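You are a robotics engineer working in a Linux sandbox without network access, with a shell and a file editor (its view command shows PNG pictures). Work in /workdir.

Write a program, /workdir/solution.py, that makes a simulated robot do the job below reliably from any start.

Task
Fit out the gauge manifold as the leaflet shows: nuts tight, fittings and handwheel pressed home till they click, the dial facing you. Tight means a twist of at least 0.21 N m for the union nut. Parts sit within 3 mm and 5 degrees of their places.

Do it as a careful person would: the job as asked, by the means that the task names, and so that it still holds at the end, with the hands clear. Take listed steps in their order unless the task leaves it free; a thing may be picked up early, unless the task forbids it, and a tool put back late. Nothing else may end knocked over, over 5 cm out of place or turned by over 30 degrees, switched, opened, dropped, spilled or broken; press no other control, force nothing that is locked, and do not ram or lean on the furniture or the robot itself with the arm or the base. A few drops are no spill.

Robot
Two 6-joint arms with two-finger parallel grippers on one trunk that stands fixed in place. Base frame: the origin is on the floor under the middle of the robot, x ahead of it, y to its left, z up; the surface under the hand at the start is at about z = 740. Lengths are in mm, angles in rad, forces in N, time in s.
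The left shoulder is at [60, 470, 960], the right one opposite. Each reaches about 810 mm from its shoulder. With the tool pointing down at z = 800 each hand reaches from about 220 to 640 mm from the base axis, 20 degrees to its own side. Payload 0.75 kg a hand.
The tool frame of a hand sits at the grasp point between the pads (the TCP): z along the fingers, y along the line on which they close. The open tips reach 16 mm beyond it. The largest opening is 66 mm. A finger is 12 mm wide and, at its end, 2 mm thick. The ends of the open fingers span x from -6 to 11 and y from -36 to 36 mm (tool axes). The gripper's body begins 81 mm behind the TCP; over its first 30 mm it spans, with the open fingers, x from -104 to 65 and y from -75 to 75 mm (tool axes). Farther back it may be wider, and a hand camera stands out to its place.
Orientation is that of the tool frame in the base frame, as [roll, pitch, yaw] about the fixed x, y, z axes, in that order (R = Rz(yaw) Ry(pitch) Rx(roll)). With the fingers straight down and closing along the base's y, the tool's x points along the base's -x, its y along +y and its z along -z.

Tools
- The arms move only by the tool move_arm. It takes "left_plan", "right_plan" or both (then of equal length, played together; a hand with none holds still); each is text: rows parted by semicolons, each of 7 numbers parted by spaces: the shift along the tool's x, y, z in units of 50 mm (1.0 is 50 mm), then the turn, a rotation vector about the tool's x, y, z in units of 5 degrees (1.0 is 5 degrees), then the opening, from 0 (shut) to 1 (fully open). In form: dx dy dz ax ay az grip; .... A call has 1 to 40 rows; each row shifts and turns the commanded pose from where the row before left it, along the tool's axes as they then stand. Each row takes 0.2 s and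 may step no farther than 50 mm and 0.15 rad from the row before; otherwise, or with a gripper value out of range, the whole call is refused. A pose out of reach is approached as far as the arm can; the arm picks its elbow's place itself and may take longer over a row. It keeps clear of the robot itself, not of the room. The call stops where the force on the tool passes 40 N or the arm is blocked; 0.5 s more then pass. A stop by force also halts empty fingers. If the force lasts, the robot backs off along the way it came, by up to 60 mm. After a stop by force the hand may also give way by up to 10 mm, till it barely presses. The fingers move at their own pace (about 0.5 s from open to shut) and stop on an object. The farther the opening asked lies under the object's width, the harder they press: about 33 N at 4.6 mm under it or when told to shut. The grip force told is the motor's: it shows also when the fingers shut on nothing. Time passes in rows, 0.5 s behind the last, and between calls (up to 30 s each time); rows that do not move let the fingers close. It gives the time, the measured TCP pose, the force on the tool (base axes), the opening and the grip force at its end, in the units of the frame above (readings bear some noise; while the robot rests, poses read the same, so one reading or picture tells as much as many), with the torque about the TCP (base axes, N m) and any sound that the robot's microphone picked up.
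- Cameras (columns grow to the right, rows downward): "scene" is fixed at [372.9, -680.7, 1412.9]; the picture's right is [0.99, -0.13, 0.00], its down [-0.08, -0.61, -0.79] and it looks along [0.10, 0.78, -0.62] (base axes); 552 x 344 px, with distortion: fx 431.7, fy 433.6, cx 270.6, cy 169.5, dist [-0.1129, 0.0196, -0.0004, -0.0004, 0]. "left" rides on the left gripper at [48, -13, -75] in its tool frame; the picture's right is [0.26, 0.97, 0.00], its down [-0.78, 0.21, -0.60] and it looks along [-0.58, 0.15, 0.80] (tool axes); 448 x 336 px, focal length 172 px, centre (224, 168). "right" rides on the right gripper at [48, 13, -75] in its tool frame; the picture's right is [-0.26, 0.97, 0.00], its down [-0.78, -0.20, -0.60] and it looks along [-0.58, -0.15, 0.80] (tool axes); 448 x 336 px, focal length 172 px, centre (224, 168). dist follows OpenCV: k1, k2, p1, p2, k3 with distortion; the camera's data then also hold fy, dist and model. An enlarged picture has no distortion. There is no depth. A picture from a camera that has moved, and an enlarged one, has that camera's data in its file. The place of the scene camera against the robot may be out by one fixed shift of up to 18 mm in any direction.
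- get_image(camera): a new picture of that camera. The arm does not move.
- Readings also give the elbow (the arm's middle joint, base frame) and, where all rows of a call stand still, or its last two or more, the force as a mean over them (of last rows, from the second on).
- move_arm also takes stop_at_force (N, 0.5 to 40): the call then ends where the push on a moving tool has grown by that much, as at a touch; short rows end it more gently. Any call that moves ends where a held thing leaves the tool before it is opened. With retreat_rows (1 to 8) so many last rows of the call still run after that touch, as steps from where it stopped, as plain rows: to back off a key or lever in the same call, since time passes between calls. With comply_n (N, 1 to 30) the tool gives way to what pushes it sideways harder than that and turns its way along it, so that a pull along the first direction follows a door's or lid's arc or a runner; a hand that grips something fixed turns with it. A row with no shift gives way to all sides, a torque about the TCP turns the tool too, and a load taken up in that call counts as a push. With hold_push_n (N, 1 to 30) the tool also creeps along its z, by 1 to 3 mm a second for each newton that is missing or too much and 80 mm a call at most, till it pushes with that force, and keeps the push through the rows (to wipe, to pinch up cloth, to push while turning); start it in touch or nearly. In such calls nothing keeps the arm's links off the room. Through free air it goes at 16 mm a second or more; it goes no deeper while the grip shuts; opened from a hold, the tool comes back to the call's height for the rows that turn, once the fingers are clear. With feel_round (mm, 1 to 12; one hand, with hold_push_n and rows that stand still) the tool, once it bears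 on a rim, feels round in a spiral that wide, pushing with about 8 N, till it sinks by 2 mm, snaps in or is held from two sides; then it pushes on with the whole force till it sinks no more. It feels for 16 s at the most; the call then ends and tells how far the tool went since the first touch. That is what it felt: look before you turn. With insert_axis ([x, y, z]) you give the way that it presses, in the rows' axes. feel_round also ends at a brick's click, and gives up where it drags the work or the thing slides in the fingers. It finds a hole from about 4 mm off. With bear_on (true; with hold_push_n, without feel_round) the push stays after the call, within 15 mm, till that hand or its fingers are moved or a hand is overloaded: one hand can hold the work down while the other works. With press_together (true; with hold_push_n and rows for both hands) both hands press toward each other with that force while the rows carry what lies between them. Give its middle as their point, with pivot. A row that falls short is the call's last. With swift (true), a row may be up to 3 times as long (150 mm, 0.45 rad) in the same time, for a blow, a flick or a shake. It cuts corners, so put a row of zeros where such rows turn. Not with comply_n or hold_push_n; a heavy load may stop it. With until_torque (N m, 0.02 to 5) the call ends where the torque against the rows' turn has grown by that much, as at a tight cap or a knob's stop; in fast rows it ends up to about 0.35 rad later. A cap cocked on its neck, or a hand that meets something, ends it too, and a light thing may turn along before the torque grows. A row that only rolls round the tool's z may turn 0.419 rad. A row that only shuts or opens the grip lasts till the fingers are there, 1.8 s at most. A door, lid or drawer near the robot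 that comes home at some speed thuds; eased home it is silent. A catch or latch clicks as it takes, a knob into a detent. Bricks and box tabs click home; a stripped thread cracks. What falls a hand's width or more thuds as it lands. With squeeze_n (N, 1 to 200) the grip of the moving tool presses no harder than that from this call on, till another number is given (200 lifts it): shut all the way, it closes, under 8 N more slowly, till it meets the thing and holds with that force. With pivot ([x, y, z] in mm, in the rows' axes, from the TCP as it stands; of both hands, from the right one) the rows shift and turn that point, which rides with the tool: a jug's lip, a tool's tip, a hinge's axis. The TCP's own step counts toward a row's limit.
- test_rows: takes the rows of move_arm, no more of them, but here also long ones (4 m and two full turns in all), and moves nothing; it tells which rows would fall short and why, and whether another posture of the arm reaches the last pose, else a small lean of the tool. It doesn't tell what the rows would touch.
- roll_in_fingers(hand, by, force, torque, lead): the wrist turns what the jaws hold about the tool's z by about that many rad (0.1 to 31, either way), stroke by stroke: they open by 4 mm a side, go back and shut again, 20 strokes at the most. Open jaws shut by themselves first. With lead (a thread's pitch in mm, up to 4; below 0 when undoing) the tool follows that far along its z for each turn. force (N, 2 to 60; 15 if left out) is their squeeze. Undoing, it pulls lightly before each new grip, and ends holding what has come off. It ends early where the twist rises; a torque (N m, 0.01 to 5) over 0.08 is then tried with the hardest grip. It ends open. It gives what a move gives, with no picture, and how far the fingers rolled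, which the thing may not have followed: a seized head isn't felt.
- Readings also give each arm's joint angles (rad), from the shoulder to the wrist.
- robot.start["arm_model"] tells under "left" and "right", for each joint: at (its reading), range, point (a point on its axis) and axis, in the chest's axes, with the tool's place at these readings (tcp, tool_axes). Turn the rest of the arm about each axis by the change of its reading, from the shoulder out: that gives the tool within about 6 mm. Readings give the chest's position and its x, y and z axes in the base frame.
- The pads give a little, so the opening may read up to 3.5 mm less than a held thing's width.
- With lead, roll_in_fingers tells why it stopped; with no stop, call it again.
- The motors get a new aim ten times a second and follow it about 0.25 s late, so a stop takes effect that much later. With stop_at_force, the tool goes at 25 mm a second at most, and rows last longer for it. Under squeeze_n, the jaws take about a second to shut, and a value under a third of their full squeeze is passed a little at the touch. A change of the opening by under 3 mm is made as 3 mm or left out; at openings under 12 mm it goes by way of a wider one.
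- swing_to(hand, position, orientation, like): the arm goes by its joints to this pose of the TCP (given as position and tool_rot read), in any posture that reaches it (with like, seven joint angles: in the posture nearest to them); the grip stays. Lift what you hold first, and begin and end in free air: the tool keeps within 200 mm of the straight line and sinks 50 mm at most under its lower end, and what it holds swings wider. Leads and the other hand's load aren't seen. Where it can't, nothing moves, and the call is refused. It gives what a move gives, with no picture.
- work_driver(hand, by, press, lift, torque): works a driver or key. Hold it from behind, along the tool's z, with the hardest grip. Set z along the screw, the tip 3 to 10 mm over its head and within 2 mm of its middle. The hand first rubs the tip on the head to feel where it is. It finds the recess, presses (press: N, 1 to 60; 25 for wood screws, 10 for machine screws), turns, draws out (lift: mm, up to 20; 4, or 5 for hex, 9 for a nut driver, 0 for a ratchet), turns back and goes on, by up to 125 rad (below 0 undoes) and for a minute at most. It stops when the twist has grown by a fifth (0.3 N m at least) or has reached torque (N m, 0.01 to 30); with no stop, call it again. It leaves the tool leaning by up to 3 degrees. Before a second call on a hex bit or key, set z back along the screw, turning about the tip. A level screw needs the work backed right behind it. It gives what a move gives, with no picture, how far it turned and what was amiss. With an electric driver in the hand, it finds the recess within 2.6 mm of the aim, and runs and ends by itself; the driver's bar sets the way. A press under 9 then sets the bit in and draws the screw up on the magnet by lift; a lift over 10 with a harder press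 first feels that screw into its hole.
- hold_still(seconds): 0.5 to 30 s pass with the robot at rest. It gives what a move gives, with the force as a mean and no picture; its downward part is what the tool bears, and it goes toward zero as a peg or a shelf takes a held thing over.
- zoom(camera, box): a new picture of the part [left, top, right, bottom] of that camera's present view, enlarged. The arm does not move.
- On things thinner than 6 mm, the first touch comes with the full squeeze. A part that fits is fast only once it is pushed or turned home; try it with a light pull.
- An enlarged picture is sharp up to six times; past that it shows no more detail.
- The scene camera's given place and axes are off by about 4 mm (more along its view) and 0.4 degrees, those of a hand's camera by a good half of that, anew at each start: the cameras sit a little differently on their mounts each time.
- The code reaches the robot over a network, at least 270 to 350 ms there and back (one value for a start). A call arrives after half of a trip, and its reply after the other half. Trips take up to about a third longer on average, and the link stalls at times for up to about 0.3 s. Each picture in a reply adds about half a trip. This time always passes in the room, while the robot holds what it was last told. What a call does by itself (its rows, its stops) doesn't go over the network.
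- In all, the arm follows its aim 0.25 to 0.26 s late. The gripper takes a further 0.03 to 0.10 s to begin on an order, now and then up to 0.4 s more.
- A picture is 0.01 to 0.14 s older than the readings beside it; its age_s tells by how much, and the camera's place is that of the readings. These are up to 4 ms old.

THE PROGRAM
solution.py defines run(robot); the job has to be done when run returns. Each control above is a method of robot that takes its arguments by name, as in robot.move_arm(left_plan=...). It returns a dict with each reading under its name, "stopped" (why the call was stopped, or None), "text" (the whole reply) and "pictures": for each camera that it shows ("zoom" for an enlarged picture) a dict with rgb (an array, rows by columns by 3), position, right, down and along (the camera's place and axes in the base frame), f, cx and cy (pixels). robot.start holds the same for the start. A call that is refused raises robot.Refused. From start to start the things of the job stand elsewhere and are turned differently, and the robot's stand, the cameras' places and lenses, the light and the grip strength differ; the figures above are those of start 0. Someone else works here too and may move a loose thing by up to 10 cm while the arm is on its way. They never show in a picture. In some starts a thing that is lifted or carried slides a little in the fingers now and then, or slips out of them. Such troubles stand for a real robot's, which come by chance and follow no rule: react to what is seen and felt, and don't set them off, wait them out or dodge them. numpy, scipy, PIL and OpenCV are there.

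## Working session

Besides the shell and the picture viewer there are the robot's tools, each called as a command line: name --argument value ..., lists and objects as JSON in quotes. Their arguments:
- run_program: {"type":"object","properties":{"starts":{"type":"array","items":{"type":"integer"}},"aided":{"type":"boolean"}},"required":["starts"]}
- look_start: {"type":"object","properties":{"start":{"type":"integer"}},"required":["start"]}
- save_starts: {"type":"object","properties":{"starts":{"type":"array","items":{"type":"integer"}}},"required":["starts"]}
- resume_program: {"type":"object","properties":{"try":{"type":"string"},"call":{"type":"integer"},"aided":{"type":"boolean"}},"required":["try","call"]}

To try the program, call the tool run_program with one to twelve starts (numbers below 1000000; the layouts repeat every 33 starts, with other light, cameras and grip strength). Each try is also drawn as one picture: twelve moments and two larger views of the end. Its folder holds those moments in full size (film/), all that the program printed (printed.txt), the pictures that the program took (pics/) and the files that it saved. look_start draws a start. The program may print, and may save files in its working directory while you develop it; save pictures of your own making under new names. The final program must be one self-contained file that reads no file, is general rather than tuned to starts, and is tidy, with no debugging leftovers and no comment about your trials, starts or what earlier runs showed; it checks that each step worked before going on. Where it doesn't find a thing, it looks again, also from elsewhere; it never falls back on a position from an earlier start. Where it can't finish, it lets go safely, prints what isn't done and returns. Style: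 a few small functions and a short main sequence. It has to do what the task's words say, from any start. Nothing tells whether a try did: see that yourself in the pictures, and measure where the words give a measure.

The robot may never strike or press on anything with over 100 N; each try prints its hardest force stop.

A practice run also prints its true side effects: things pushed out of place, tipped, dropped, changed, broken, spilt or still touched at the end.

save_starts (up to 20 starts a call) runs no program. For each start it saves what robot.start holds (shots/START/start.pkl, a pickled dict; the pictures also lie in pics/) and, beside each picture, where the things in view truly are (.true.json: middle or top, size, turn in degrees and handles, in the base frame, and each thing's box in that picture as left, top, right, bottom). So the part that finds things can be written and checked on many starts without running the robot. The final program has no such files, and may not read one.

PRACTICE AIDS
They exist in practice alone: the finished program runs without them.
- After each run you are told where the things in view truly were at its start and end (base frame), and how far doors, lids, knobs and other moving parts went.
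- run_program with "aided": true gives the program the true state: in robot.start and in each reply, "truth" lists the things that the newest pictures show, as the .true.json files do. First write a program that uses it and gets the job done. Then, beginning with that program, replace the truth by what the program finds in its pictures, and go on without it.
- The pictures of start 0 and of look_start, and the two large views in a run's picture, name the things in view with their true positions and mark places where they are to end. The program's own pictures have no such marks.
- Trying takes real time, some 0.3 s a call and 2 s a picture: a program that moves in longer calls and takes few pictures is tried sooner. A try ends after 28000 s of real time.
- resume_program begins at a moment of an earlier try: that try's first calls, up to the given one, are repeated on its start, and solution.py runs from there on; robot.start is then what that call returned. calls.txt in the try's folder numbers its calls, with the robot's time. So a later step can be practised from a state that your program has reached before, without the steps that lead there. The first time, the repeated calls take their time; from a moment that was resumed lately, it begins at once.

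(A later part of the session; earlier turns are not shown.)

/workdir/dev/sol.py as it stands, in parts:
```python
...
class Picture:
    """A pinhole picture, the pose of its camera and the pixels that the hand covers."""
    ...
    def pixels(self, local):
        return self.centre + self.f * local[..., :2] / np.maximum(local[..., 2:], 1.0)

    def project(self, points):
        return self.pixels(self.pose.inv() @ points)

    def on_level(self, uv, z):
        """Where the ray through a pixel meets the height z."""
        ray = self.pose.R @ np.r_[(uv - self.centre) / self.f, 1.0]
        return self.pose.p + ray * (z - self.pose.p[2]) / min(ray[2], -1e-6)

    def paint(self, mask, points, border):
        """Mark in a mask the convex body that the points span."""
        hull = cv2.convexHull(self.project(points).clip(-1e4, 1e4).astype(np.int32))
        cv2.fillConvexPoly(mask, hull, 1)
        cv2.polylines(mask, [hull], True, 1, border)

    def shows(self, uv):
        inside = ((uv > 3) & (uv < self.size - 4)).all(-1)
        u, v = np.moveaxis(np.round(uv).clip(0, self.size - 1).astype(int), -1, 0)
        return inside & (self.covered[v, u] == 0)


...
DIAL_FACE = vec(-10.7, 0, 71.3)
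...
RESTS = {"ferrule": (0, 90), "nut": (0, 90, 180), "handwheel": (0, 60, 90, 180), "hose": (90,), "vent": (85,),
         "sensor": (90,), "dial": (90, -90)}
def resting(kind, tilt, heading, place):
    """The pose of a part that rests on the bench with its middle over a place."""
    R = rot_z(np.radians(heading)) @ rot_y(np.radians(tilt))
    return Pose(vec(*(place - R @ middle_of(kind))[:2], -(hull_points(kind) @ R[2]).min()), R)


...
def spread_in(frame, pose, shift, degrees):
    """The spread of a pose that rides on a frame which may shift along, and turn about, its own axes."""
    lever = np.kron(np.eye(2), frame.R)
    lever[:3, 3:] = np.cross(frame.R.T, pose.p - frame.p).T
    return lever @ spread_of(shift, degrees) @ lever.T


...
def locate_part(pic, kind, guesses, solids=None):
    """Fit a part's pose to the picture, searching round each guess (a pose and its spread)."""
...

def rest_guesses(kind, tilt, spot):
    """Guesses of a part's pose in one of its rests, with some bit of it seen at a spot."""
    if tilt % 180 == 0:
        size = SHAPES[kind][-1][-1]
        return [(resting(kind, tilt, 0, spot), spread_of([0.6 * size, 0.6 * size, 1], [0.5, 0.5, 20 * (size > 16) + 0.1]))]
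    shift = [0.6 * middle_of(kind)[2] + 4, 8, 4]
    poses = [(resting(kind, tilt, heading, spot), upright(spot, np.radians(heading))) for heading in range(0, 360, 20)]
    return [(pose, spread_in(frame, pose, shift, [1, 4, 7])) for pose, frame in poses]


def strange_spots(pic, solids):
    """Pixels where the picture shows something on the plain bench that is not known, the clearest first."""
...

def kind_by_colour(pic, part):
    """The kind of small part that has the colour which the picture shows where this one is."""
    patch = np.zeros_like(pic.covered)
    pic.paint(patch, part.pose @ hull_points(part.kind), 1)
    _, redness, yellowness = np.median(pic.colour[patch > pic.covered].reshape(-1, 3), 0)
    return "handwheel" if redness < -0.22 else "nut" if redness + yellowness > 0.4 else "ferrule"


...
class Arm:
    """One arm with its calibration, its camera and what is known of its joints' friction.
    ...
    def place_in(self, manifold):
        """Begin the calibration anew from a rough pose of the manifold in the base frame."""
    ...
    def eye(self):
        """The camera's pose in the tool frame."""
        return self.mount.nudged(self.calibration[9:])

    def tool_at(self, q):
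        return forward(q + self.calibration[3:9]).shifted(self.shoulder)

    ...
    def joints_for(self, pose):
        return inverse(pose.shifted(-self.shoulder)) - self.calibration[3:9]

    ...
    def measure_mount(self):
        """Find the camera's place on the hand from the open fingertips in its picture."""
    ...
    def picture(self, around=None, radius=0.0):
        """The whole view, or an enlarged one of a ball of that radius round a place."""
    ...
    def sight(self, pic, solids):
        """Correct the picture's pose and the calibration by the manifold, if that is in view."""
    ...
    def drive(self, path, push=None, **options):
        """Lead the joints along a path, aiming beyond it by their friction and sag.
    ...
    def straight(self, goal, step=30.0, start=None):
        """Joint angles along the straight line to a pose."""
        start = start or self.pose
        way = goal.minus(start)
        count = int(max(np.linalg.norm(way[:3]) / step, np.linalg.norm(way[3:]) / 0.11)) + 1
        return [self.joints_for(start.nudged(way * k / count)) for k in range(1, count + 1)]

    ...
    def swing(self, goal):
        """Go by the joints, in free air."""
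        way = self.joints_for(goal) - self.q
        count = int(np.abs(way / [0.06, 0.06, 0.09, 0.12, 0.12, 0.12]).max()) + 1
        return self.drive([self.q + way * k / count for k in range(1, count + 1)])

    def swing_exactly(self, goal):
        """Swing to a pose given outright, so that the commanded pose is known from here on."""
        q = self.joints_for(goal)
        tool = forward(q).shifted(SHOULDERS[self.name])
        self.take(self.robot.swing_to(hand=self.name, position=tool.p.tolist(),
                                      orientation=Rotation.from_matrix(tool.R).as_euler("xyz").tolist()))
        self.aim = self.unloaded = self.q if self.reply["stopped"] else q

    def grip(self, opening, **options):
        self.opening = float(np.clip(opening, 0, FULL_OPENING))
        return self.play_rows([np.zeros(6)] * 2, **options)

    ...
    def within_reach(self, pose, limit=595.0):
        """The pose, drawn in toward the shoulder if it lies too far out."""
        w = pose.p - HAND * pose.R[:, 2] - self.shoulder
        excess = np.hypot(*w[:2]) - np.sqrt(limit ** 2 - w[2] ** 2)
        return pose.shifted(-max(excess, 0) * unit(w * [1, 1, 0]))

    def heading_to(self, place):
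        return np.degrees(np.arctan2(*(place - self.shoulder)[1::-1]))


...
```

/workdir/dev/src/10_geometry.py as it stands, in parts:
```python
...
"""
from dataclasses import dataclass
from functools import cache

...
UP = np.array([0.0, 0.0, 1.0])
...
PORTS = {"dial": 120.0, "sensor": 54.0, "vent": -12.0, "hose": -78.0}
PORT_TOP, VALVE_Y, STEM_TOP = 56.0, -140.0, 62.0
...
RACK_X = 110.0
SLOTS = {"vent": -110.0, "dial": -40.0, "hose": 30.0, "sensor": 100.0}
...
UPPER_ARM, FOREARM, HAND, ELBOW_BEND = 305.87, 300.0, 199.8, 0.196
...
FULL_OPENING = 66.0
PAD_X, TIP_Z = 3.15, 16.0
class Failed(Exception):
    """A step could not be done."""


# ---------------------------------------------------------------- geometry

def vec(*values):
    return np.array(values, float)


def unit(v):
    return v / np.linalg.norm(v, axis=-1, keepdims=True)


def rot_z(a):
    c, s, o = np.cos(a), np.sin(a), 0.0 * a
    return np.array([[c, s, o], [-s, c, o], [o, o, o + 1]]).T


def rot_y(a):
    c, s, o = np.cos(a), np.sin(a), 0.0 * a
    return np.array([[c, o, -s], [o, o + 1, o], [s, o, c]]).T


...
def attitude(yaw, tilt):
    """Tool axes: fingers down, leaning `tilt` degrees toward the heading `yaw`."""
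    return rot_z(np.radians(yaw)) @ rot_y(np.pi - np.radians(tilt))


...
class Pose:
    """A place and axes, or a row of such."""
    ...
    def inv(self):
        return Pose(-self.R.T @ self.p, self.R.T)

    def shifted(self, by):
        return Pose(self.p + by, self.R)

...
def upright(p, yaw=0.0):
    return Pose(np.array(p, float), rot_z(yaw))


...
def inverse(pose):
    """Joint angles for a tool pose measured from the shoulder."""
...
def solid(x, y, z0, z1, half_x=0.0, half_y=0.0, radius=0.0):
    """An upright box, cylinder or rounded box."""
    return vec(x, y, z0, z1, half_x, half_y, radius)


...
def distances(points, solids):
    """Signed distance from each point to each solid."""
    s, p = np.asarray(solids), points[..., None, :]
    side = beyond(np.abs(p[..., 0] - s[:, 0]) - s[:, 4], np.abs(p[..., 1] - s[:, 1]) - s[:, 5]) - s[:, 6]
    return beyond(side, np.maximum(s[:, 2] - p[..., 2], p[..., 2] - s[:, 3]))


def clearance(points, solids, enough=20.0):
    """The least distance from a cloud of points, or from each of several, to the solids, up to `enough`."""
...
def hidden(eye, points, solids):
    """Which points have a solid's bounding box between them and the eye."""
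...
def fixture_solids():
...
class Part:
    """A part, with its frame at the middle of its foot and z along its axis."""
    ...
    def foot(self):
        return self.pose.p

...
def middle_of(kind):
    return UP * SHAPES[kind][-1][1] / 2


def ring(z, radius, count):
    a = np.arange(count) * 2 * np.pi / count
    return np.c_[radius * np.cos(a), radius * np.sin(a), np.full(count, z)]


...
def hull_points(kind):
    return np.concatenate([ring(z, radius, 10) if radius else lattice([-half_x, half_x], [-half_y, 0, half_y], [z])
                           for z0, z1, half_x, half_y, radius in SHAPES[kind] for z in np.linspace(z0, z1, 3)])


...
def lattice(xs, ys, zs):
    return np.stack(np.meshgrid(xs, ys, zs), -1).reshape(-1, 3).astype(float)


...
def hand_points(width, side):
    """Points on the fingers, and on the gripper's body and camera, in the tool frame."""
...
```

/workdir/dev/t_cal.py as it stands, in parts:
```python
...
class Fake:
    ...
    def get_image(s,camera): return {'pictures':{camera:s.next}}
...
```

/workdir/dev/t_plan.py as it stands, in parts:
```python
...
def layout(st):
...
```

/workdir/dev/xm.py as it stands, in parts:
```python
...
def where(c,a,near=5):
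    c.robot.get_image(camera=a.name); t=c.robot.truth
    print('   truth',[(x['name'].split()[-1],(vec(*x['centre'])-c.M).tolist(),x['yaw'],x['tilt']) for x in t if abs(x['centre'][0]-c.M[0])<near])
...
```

View /tmp/a.png

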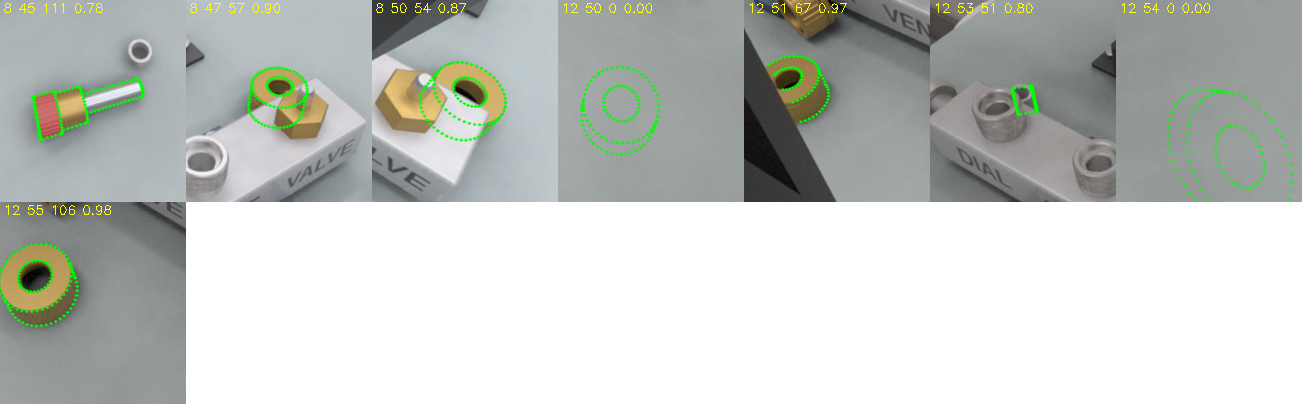

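```bash
cd /workdir/dev; cat > src/40_cell.py <<'E'


# ---------------------------------------------------------------- the cell

COUNTS = {"ferrule": 4, "nut": 4, "handwheel": 1, **dict.fromkeys(SLOTS, 1)}
AREA = vec(-215, -420), vec(236, 245)


def undistorted(data):
    lens = np.array([[data["f"], 0, data["cx"]], [0, data.get("fy", data["f"]), data["cy"]], [0, 0, 1]])
    square = lens * [[1], [0], [1]] + [[0, 0, 0], [0, data["f"], data["cy"]], [0, 0, 0]]
    return dict(data, rgb=cv2.undistort(data["rgb"], lens, vec(*data.get("dist", [0] * 5)), None, square))


def in_slot(kind, heading=0.0):
    return upright([RACK_X, SLOTS[kind], 4.0], np.radians(heading))


class Cell:
    """Both arms and all that is known of the things on the bench."""

    def __init__(self, robot):
        self.robot = robot
        self.arms = [Arm(robot, "left"), Arm(robot, "right")]
        self.parts = [Part(kind, in_slot(kind)) for kind in SLOTS]
        self.lost = []
        self.active = None

    def solids(self, *but):
        held = [arm.held for arm in self.arms]
        return fixture_solids() + [s for part in self.parts if part not in (*but, *held) for s in part.solids()]

    def obstacles(self, *but):
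        """All solids, with the bench and the leaflet that leans behind the rack."""
        edge = max([232] + [part.foot[0] + 14 for part in self.parts if part.standing])
        leaflet = [solid(edge + 100 + 0.45 * z, -60, z, 280, 100, 400) for z in range(0, 280, 25)]
        return np.array(self.solids(*but) + leaflet + [solid(0, 0, -100, 0, 1000, 1000)])

    def spare(self, kind):
        return [part for part in self.parts if part.kind == kind and not part.fitted]

    def missing(self):
        return [kind for kind, count in COUNTS.items() if sum(part.kind == kind for part in self.parts) < count]

    def lose(self, part):
        self.parts.remove(part)
        self.lost.append(part)

    # Getting about.

    @staticmethod
    def parked(arm):
        waist = arm.calibration[3]
        return Pose(arm.shoulder + rot_z(waist) @ vec(200, -70 * arm.side, 20), attitude(np.degrees(waist), 0))

    def travel(self, arm, goal):
        """Take an arm to a pose, with the other one out of its way."""
        if self.active not in (None, arm):
            self.travel(self.active, self.parked(self.active))
        self.active = arm
        arm.drive(route(arm, goal, self.obstacles()))

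    @staticmethod
    def view_of(arm, target, yaw, tilt, distance, ahead=0.3):
        """A high tool pose whose camera has the target in view, clear of the fingers."""
        R = attitude(arm.heading_to(target) + yaw, tilt)
        view = Pose(target - R @ (distance * arm.eye.R @ unit(vec(0, -ahead, 1)) + arm.eye.p), R)
        return arm.within_reach(view.shifted(UP * max(0, 160 - view.p[2])), 575)

    # Finding the manifold.

    def overviews(self):
        """Pictures in the base frame: the scene camera's, then each hand's from several sides."""
        yield Picture(undistorted(self.robot.get_image(camera="scene")["pictures"]["scene"]))
        for arm in self.arms:
            for yaw, tilt in ((-35, 0), (-60, 0), (-45, -20), (-10, 0), (0, 0)):
                arm.swing(Pose(self.parked(arm).p, attitude(yaw * arm.side, tilt)))
                yield arm.picture()

    def find_manifold(self):
        for arm in self.arms:
            arm.measure_mount()
            arm.place_in(upright([0, 0, 0]))
            arm.swing(self.parked(arm))
            arm.swing_exactly(self.parked(arm))
        manifold = next(filter(None, map(guess_manifold, self.overviews())), None)
        if not manifold:
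            raise Failed("the manifold was not found")
        for arm in self.arms:
            arm.place_in(manifold)

    def calibrate(self, arm):
        """Let an arm learn where it stands from views of the manifold."""
        views = (0, 5, 300), (-35, 15, 260), (0, 35, 250), (35, 15, 240), (15, -5, 220)
        for count, (yaw, tilt, distance) in enumerate(3 * views):
            self.travel(arm, self.view_of(arm, vec(20, (20 - 4 * count) * arm.side, 30), yaw * arm.side, tilt, distance))
            arm.sight(arm.picture(), self.solids())
            if len(arm.sightings) == len(views):
                return
        raise Failed(f"the {arm.name} arm could not make out the manifold")

    # Finding the parts.

    def identify(self, arm, spot):
        """Look closely at a spot on the bench, and take note of the part that is there."""
        fallen = {part.kind for part in self.lost}
        pic, finds = arm.picture(spot, 85 if fallen & set(SLOTS) else 42), []
        for kind in COUNTS:
            for tilt in RESTS[kind] if kind in fallen else [0] * (kind not in SLOTS):
                fit = locate_part(pic, kind, rest_guesses(kind, tilt, spot), self.solids())
                part = Part(kind, fit.pose)
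                if fit.found >= 45 and fit.share > 0.68 and looks_right(pic, part):
                    finds.append((fit.merit, part))
        if finds:
            self.note(max(finds, key=lambda find: find[0])[1])

    def note(self, part):
        self.parts = [known for known in self.parts if known.fitted or known.kind != part.kind
                      or np.linalg.norm(known.middle - part.middle) > 13] + [part]
        self.lost = [gone for gone in self.lost if gone.kind in self.missing()]

    def scan(self, arm):
        """Take note of the parts in an arm's view that were not known."""
        pic, tried = arm.picture(), []
        arm.sight(pic, self.solids())
        for part in self.lost:
            for pose in [part.pose] + [in_slot(kind) for kind in SLOTS if kind == part.kind]:
                if part in self.lost and pic.shows(pic.project(pose.p)) and self.look_at(arm, back := Part(part.kind, pose)):
                    self.note(back)
        for uv in strange_spots(pic, self.solids()):
            spot = pic.on_level(uv, 10)
            known = [s for part in self.parts for s in part.solids()] + tried
            if (self.missing() and (AREA[0] < spot[:2]).all() and (spot[:2] < AREA[1]).all()
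                    and np.linalg.norm(spot - pic.pose.p) < 450 and distances(spot, known).min() > 9):
                tried.append(solid(*spot[:2], 0, 20))
                self.identify(arm, spot)
        return pic

    def search(self):
        """Look over the bench, always where least has been seen, until no part is missing."""
        self.active.grip(FULL_OPENING)
        pic, solids = self.scan(self.active), self.solids()
        spots = lattice(*(np.arange(low, high, 18) for low, high in zip(*AREA)), [8])
        spots = spots[distances(spots, solids).min(1) > 6]
        last = self.lost[-1].foot if self.lost else vec(0, 0, 0)
        promise = np.exp(-np.linalg.norm(spots - last, axis=1) / (70 if self.lost else 250))
        views = [(arm, self.view_of(arm, target, yaw, tilt, 290, 0.45)) for arm in self.arms
                 for target in lattice([-120, 20, 170], arm.side * vec(160, 20, -110) - 30, [0])
                 for yaw, tilt in ((-30, 0), (30, 0), (0, 25))]
        seen = np.array([in_view(pic, view @ arm.eye, spots, solids) for arm, view in views])
        for _ in range(20):
            if not self.missing():
                return
            best = np.argmax(seen @ promise * [2 if arm is self.active else 1 for arm, _ in views])
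            promise[seen[best]] *= 0.1
            seen[best] = False
            arm, view = views[best]
            with suppress(Upset):
                self.travel(arm, view)
                arm.grip(FULL_OPENING)
                self.scan(arm)

    def look_at(self, arm, part):
        """Measure a part that should be at about its known pose; tell whether it is there."""
        frame = part.pose @ upright(UP * 10)
        if part.standing and part.foot[2] > 2.5:
            spread = spread_in(frame, part.pose, [1, 1, 2], [2.5, 2.5, spin_doubt(part.kind, 5)])
        elif abs(part.pose.R[2, 2]) > 0.97:
            spread = spread_in(frame, part.pose, [4, 4, 1], [0.7, 0.7, spin_doubt(part.kind)])
        else:
            spread = spread_in(upright(part.middle), part.pose, [5, 5, 2], [3, 3, 7])
        pic = arm.picture(part.middle, middle_of(part.kind)[2] + 20)
        fit = locate_part(pic, part.kind, [(part.pose, spread)], self.solids(part))
        if fit.found >= 25 and fit.share > 0.6:
            part.pose = fit.pose
            return True
        return False
E
python3 - <<'E'
p='/workdir/dev/src/25_parts.py'; s=open(p).read()
s=s[:s.index('def kind_by_colour')]+'''def in_view(pic, camera, points, solids):
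    """Which points a picture like this one would show well from another pose of the camera."""
    local = camera.inv() @ points
    seen = pic.shows(pic.pixels(local)) & (np.linalg.norm(local, axis=1) < 420) & (local[:, 2] > 100)
    seen[seen] = ~hidden(camera.p, points[seen], solids)
    return seen


def looks_right(pic, part):
    """Whether the picture's colour where a part was fitted goes with its kind and the side it has up."""
    def colour_within(points):
        patch = np.zeros_like(pic.covered)
        pic.paint(patch, part.pose @ points, 1)
        return np.median(pic.colour[patch > pic.covered], 0) if (patch > pic.covered).any() else np.zeros(3)

    if part.kind == "dial":
        face_up = part.pose.R[2, 0] < 0
        face = DIAL_FACE + ring(0 if face_up else 21, 16, 8) @ rot_y(np.pi / 2).T
        return (colour_within(face)[0] > np.median(pic.colour[..., 0]) - 0.3) == face_up
    _, redness, yellowness = colour_within(hull_points(part.kind)[-30:])
    by_colour = "handwheel" if redness < -0.22 else "nut" if redness + yellowness > 0.4 else "ferrule"
    return part.kind in (by_colour, *SLOTS)
'''
s=s.replace('''def rest_guesses(''','''def spin_doubt(kind, for_dial=0.1):
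    """By how many degrees to vary a part's turn about its own axis, which shows only in some kinds."""
    return {"handwheel": 20, "dial": for_dial}.get(kind, 0.1)


def rest_guesses(''').replace("[0.5, 0.5, 20 * (size > 16) + 0.1]","[0.5, 0.5, spin_doubt(kind)]")
open(p,'w').write(s)
p='/workdir/dev/src/10_geometry.py'; s=open(p).read()
s=s.replace('''    """A step could not be done."""
''','''    """A step could not be done."""


class Upset(Failed):
    """A move did not go as planned, but the step may be tried again."""
''').replace("from dataclasses import dataclass\n","from contextlib import suppress\nfrom dataclasses import dataclass\n")
open(p,'w').write(s)
E
cat > src/45_plan.py <<'E'


# ---------------------------------------------------------------- planning

# Where each part is gripped: its width and the middle of that band; then heights for the fingertips, the best first.
GRIPS = {"ferrule": (16, 6, [6.5]), "nut": (32, 9.2, [4, 8, 11]), "handwheel": (32, 17.5, [8, 12, 16]),
         "hose": (18, 46, [39, 43]), "vent": (25, 63, [54, 60]), "sensor": (30, 64, [53, 62, 74]), "dial": (49, 71.3, [])}
FINGER_GAP = 4.5
COSTLY = 200.0


def opening_for(kind):
    return GRIPS[kind][0] + 2 * FINGER_GAP


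def side_hold(tilt, height, ahead=0.0):
    """The tool's pose in the frame of a round part, with its fingertips down to a height."""
    R, lean = attitude(0, tilt), np.sin(np.radians(tilt))
    return Pose(vec(ahead + 3.4 * lean, 0, height + 4.85 * abs(lean)) - R @ vec(PAD_X, 0, TIP_Z), R)


def centred_hold(R, height, depth):
    """The tool's pose with its fingertips so deep beyond a point on the part's axis."""
    return Pose(UP * height - R @ vec(PAD_X, 0, TIP_Z - depth), R)


def rim_hold(yaw, tilt):
    """The tool's pose in the dial's frame, with the pads on the rim of its case."""
    x, y, z = attitude(yaw, tilt).T
    across = unit(np.cross(z, [1, 0, 0]))
    across *= np.copysign(1, across @ y)
    return centred_hold(np.column_stack([np.cross(across, z), across, z]), GRIPS["dial"][1], 9)


@cache
def holds(kind):
    """All ways to hold a kind of part: their costs, and the tool's poses in the part's frame."""
    _, middle, heights = GRIPS[kind]
    if kind == "dial":
        ways = [(0, rim_hold(yaw, tilt)) for tilt in range(-136, 137, 4) for yaw in range(-180, 180, 8)]
    else:
        ways = [(6 * rank + 3 * abs(ahead), side_hold(tilt, height, ahead)) for rank, height in enumerate(heights)
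                for tilt in (*range(-66, 0, 6), *range(0, 70, 2)) for ahead in ((0, -3, 3) if tilt > 0 else (0,))]
        ways += [(3, centred_hold(attitude(0, tilt), middle, 3.5)) for tilt in range(72, 290, 6)]
    return np.array([cost for cost, _ in ways]), row_of([pose for _, pose in ways])


def row_of(poses):
    return Pose(np.array([pose.p for pose in poses]), np.array([pose.R for pose in poses]))


def spun(kind, frame, hold):
    """Tool poses (hold, spin) for a row of holds, at all spins about the part's axis that make no difference."""
    spins = np.radians([0] if kind == "dial" else np.arange(0, 360, 5))
    return frame @ Pose(np.zeros(3), rot_z(spins)) @ hold[:, None]


def way_out(pose):
    """The steepest way up along which open fingers slide off what lies between them."""
    closing = pose.R[..., 1]
    return unit(UP - closing * closing[..., 2:] + 1e-9)


def strain(arm, poses):
    """A cost for the arm's posture; infinite out of reach, near the wrist's limits and with the tool too flat."""
    flat = Pose(poses.p.reshape(-1, 3), poses.R.reshape(-1, 3, 3))
    _, _, _, twist, pitch, roll = np.abs(arm.joints_for(flat)).T
    stretch, tilt = arm.stretch(flat), np.degrees(np.arccos(np.clip(-flat.R[:, 2, 2], -1, 1)))
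    cost = 0.5 * tilt + 15 * np.abs(flat.R[:, 2, 1]) + 2 * twist + 2 * roll + 0.3 * np.maximum(0, stretch - 555)
    possible = (stretch < 600) & (tilt < 69) & (0.25 < pitch) & (pitch < 2.05) & (twist < 1.5) & (roll < 2.8)
    return np.where(possible, cost, np.inf).reshape(poses.p.shape[:-1])


def room_for(arm, poses, width, solids):
    """For a row of tool poses, the clearance of the fingers, or of the rest of the arm beyond a margin."""
    fingers, body = hand_points(round(width), arm.side)
    waist, lean = inverse(poses.shifted(-arm.shoulder)).T[:2]
    elbows = arm.shoulder + UPPER_ARM * (rot_z(waist) @ rot_y(lean + ELBOW_BEND))[..., 2]
    forearm = np.linspace(poses.p - HAND * poses.R[..., 2], elbows, 12, axis=1)
    room = np.minimum(clearance(forearm, solids, 60) - 38, clearance(poses @ body, solids, 23) - 3)
    if (free := room > -2).any():
        room[free] = np.minimum(room[free], clearance(poses[free] @ fingers, solids))
    return room


def best_spin(arm, kind, poses, costs, solids, limit):
    """The cost and pose of the best of these tool poses that has room and costs less than the limit."""
    best, order = (limit, None), np.argsort(costs)
    for some in np.split(order, [2, 10]):
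        some = some[costs[some] < best[0]]
        if len(some):
            room = room_for(arm, poses[some], opening_for(kind), solids)
            if room.max() > 0:
                raised = poses[some].shifted(25 * way_out(poses[some]))
                room = np.minimum(room, room_for(arm, raised, opening_for(kind), solids))
            total = np.where(room > 0, costs[some] + 2 * np.maximum(0, 4 - room) ** 2, np.inf)
            if total.min() < best[0]:
                best = total.min(), poses[some[total.argmin()]]
    return best


@dataclass
class Seat:
    """A place for a part: its pose there, how far over that it enters, and the most that it is pushed with."""
    pose: Pose
    entry: float = 0.0
    force: float = 2.0
    clicks: bool = False


@dataclass
class Carry:
    cost: float
    arm: Arm
    part: Part
    seat: Seat
    pick: Pose
    place: Pose


def cheapest(carries):
    return min(filter(None, carries), key=lambda carry: carry.cost, default=None)


def plan_carry(cell, part, seat, limit=COSTLY, solids=None):
    """The cheapest way for one arm to take a part and put it on a seat, if any costs less than the limit."""
    solids, best = cell.obstacles(part) if solids is None else solids, None
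    base, hold = holds(part.kind)
    picks, places = spun(part.kind, part.pose, hold), spun(part.kind, seat.pose, hold)
    ways = [(arm, strain(arm, picks), strain(arm, places)) for arm in cell.arms]
    bounds = np.array([base + first.min(1) + second.min(1) for _, first, second in ways])
    for a, h in zip(*np.unravel_index(np.argsort(bounds, None), bounds.shape)):
        if bounds[a, h] >= limit:
            break
        arm, first, second = ways[a]
        taking, pick = best_spin(arm, part.kind, picks[h], first[h], solids, limit - base[h] - second[h].min())
        if pick:
            putting, place = best_spin(arm, part.kind, places[h], second[h], solids, limit - base[h] - taking)
            if place:
                best = Carry(base[h] + taking + putting, arm, part, seat, pick, place)
                limit = best.cost - 1
    return best


def free_spot(cell, part):
    """A clear place on the bench that both arms reach well."""
    spots = lattice(np.arange(-150, -79, 10), np.arange(-240, 180, 10), [0])
    room = distances(spots + 5 * UP, cell.solids(part)).min(1) - middle_of(part.kind)[2]
    far = np.max([np.linalg.norm((spots - arm.shoulder)[:, :2], axis=1) for arm in cell.arms], 0)
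    return spots[np.argmin(far.clip(540) - 8 * room.clip(None, 40))]


def way_stations(cell, part):
    """Where a part can be put down to be taken anew: first upright, then lying."""
    kind, spot = part.kind, free_spot(cell, part)
    if kind in SLOTS:
        yield [Seat(in_slot(kind, heading), 21, 5) for heading in (range(0, 360, 45) if kind == "dial" else [0])]
    else:
        yield [Seat(upright(spot))]
    tilt = {"handwheel": 60, "vent": 85}.get(kind, 90)
    yield [Seat(resting(kind, tilt, heading, spot)) for heading in range(0, 360, 30)]


def plan_detour(cell, parts, seat, stations):
    """The cheapest first carry by way of one of the stations, with the onward carry's cost added."""
    best = None
    for station in stations:
        onward = plan_carry(cell, Part(parts[0].kind, station.pose), seat, best.cost if best else COSTLY,
                            cell.obstacles(*parts[:1 if len(parts) == 1 else 0]))
        for part in parts if onward else []:
            if carry := plan_carry(cell, part, station, min(COSTLY, best.cost - onward.cost) if best else COSTLY):
                carry.cost += onward.cost
                best = carry
    return best


def plan_next(cell, kind, seat):
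    """The next carry toward filling a seat: straight there, to a way station, or of a part that is in the way."""
    spare, direct = cell.spare(kind), None
    for part in spare:
        direct = plan_carry(cell, part, seat, direct.cost if direct else COSTLY) or direct
    if direct and (direct.cost < 50 or kind in SLOTS):
        return direct
    for stations in way_stations(cell, spare[0]):
        detour = plan_detour(cell, spare, seat, stations)
        if direct and (not detour or direct.cost < detour.cost + 15):
            return direct
        if detour:
            return detour
    return plan_clearing(cell, spare, seat)


def plan_clearing(cell, spare, seat):
    """A carry that takes some other part out of the way of one of these."""
    station, freed = next(way_stations(cell, spare[0]))[0], []
    for other in cell.parts:
        for part in spare:
            if not other.fitted and other is not part and np.linalg.norm(other.middle - part.middle) < 190:
                solids = cell.obstacles(part, other)
                if carry := cheapest(plan_carry(cell, part, goal, solids=solids) for goal in (station, seat)):
                    freed.append((carry.cost + 30 * (other.kind == "dial"), other))
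    for _, other in sorted(freed, key=lambda way: way[0]):
        *_, stations = islice(way_stations(cell, other), 2 if other.kind in SLOTS else 1)
        if carry := plan_detour(cell, [other], seat_for(other.kind), stations):
            return carry
    raise Failed(f"no arm can get at the {spare[0].kind}")


def seat_for(kind, port=None):
    """A part's seat on the manifold."""
    if kind == "handwheel":
        return Seat(upright([0, VALVE_Y, 49.5]), 12.5, 32, clicks=True)
    if kind in PORTS:
        return Seat(upright([0, PORTS[kind], 38.0]), 28.2, 32, clicks=True)
    height, entry, force = {"ferrule": (51.7, 4.3, 30), "nut": (51.7, 5.3, 6)}[kind]
    return Seat(upright([0, PORTS[port or "dial"], height]), entry, force)


def plan_strokes(cell, nut):
    """The arm, its hold on the nut and the first and last turn of that hold that screw the nut best."""
    solids, best = cell.obstacles(nut), (-np.inf, None)
    for arm in cell.arms:
        spins = np.radians(arm.heading_to(nut.foot) + np.arange(-85, 86, 5))
        for tilt in range(0, 48, 4):
            hold, run = side_hold(tilt, 4, -PAD_X * np.cos(np.radians(tilt)) ** 8), []
            poses = Pose(nut.foot, rot_z(spins)) @ hold
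            free = (strain(arm, poses) < 17 + 0.5 * tilt) & (room_for(arm, poses, opening_for("nut"), solids) > 2)
            for spin, usable in zip(spins, free):
                run = run + [spin] if usable else []
                merit = min(5 * len(run), 175) - 2.5 * tilt
                if len(run) > 6 and merit > best[0]:
                    best = merit, (arm, hold, run[-1], run[0])
    if not best[1]:
        raise Failed("no arm can turn the nut")
    return best[1]


def path_room(arm, path, solids):
    """The least clearance along a path of joint angles."""
    poses = row_of([arm.tool_at(q) for q in path])
    room = room_for(arm, poses, max(arm.width, arm.opening), solids).min()
    return min(room, clearance(poses @ arm.grasp @ hull_points(arm.held.kind), solids).min()) if arm.held else room


def by_joints(start, end):
    count = int(np.abs((end - start) / [0.05, 0.05, 0.08, 0.1, 0.1, 0.12]).max()) + 1
    return list(np.linspace(start, end, count + 1)[1:])


def route(arm, goal, solids):
    """Joint angles that lead up, across and down to the goal, as low as leaves good room."""
    start, best = arm.pose, (0.0, None)
    cramped = min(0, path_room(arm, [arm.q], solids))
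    for height in range(0, 290, 20):
        over = [arm.within_reach(pose.shifted(UP * max(height - pose.p[2], rise)), 601)
                for pose, rise in ((start, 0), (goal, 10))]
        across = by_joints(arm.joints_for(over[0]), arm.joints_for(over[1]))
        up, down = arm.straight(over[0], 25), arm.straight(goal, 10, over[1])
        room = min(path_room(arm, across, solids) - 6, path_room(arm, up, solids) + 3 - cramped,
                   path_room(arm, down, solids) + 3)
        if room > best[0] + 1:
            best = room, up + across + down
        if room > 7:
            break
    if not best[1]:
        raise Upset("there is no free way")
    return best[1]
E
sed -i 's/^from functools import cache$/from functools import cache\nfrom itertools import islice/' src/10_geometry.py
python3 build.py
cat > t_dry.py <<'E'
from t_plan import *
import sol
STEPS=[(k,n) for k in('ferrule','nut') for n in('dial','sensor','vent','hose')]+[(n,None) for n in('hose','vent','dial','sensor','handwheel')]
def d2(c,k):
    S=c.obstacles(k.part); w=opening_for(k.part.kind); r=room_for(k.arm,row_of([k.pick,k.place]),w,S)
    return '%s%s %s c%.0f t%.0f/%.0f r%.1f/%.1f'%(k.part.kind[:3],k.part.middle[:2].round().astype(int).tolist(),k.arm.name[0],k.cost,*np.degrees(np.arccos([-k.pick.R[2,2],-k.place.R[2,2]])),*r)
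def dry(c,steps=STEPS,loud=False):
    out=[];n=0
    for kind,port in steps:
        seat=seat_for(kind,port)
        if not c.spare(kind): continue
        for _ in range(5):
            try: k=plan_next(c,kind,seat)
            except Failed as e: out.append('FAILED '+str(e)); return n,out
            n+=1; s=d2(c,k); r=room_for(k.arm,row_of([k.pick,k.place]),opening_for(k.part.kind),c.obstacles(k.part))
            if loud or r.min()<2.5 or k.cost>(95 if k.seat is not seat else 80) or k.part.kind!=kind: out.append(s+(' ->st' if k.seat is not seat else ''))
            k.part.pose=k.seat.pose
            if k.seat is seat: k.part.fitted=True; break
        else: out.append('LOOP '+kind); return n,out
    return n,out
if __name__=='__main__':
  for st in map(int,sys.argv[1:]):
    c,M=layout(st); t0=time.time(); n,out=dry(c); print(st,M[:2].round(),n,'%.0fs'%(time.time()-t0),' | '.join(out),flush=True)
E
(OMP_NUM_THREADS=1 timeout 560 python3 t_dry.py 0 1 2 3 4 5 6 7 8 9 > /tmp/d1.txt 2>&1 &) ; OMP_NUM_THREADS=1 timeout 560 python3 t_dry.py 10 11 12 13 14 15 16 17 18 19 > /tmp/d2.txt 2>&1; sleep 10; cat /tmp/d1.txt /tmp/d2.txt
```

```text
0 [460.   0.] 13 1s fer[68, 208] l c7 t0/0 r6.5/2.2 | fer[-71, 46] l c13 t6/6 r6.5/2.3 | fer[-55, 8] r c22 t16/16 r6.5/2.3 | fer[162, 145] l c44 t30/30 r6.0/2.2 | nut[37, -20] r c45 t12/12 r2.3/10.7
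Traceback (most recent call last):
  File "/workdir/dev/t_dry.py", line 23, in <module>
    c,M=layout(st); t0=time.time(); n,out=dry(c); print(st,M[:2].round(),n,'%.0fs'%(time.time()-t0),' | '.join(out),flush=True)
                                          ~~~^^^
  File "/workdir/dev/t_dry.py", line 13, in dry
    try: k=plan_next(c,kind,seat)
           ~~~~~~~~~^^^^^^^^^^^^^
  File "/workdir/dev/sol.py", line 1313, in plan_next
    for stations in way_stations(cell, spare[0]):
                    ~~~~~~~~~~~~^^^^^^^^^^^^^^^^
  File "/workdir/dev/sol.py", line 1284, in way_stations
    kind, spot = part.kind, free_spot(cell, part)
                            ~~~~~~~~~^^^^^^^^^^^^
TypeError: free_spot() takes 1 positional argument but 2 were given
10 [460.   0.] 12 1s fer[-79, 64] l c7 t0/0 r6.5/2.2 | fer[-116, 26] l c13 t6/6 r6.5/2.3 | fer[-93, -175] r c22 t16/16 r6.5/2.3
Traceback (most recent call last):
  File "/workdir/dev/t_dry.py", line 23, in <module>
    c,M=layout(st); t0=time.time(); n,out=dry(c); print(st,M[:2].round(),n,'%.0fs'%(time.time()-t0),' | '.join(out),flush=True)
                                          ~~~^^^
  File "/workdir/dev/t_dry.py", line 13, in dry
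    try: k=plan_next(c,kind,seat)
           ~~~~~~~~~^^^^^^^^^^^^^
  File "/workdir/dev/sol.py", line 1313, in plan_next
    for stations in way_stations(cell, spare[0]):
                    ~~~~~~~~~~~~^^^^^^^^^^^^^^^^
  File "/workdir/dev/sol.py", line 1284, in way_stations
    kind, spot = part.kind, free_spot(cell, part)
                            ~~~~~~~~~^^^^^^^^^^^^
TypeError: free_spot() takes 1 positional argument but 2 were given
```

```bash
cd /workdir/runs; cat 0*/spy.txt | grep -vE '^(#|>>|left_|right_|chest|t:)' | sed -E 's/-?[0-9]+(\.[0-9]+)?/N/g' | sort | uniq -c | sort -rn | cut -c1-260 | head -24
```

```text
   2958 left joints allow a turn about the tool's z of: [N, N]
   1588 right joints allow a turn about the tool's z of: [N, N]
    345 stops so far: N, the hardest at N N
     15 stopped in row N (left hand): the force on the tool passed its limit at N N (the readings are from after the stop); the commanded pose is now the measured one
     11 heard: thud
     10 strokes: N
     10 fingers rolled: N
      5 stopped: the jaws are shut, and hold nothing
      5 left hand out of reach, approached as far as the arm can: row N (row N: joint N at its end (N is at the shoulder); short by N mm and N rad)
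      4 stopped in row N (right hand): the torque grew by the amount asked; the commanded pose is now the measured one
      4 stopped in row N (right hand): the force on the tool passed its limit at N N (the readings are from after the stop); the commanded pose is now the measured one
      3 heard: snap
      2 stopped: the grip shut on nothing
      2 stopped in row N (right hand): the held thing left the tool; the commanded pose is now the measured one
      2 heard: thud, thud
      1 stopped: the force on the tool changed by as much as was asked; the commanded pose is now the measured one
      1 stopped: the arm has no room for the strokes
      1 stopped: it turns too hard, or the strokes slip, at about N N m
      1 stopped in row N (left hand): the held thing left the tool; the commanded pose is now the measured one
      1 heard: thud, thud, thud
      1        [N.  ,  N.  , N.  ]])), place=Pose(p=array([N,  N,   N.  ]), R=array([[N ,  N,  N.  ],
      1        [N.  ,  N.  , N.  ]])))]
      1        [ N,  N , N.  ],
      1        [ N ,  N, N.  ],
```

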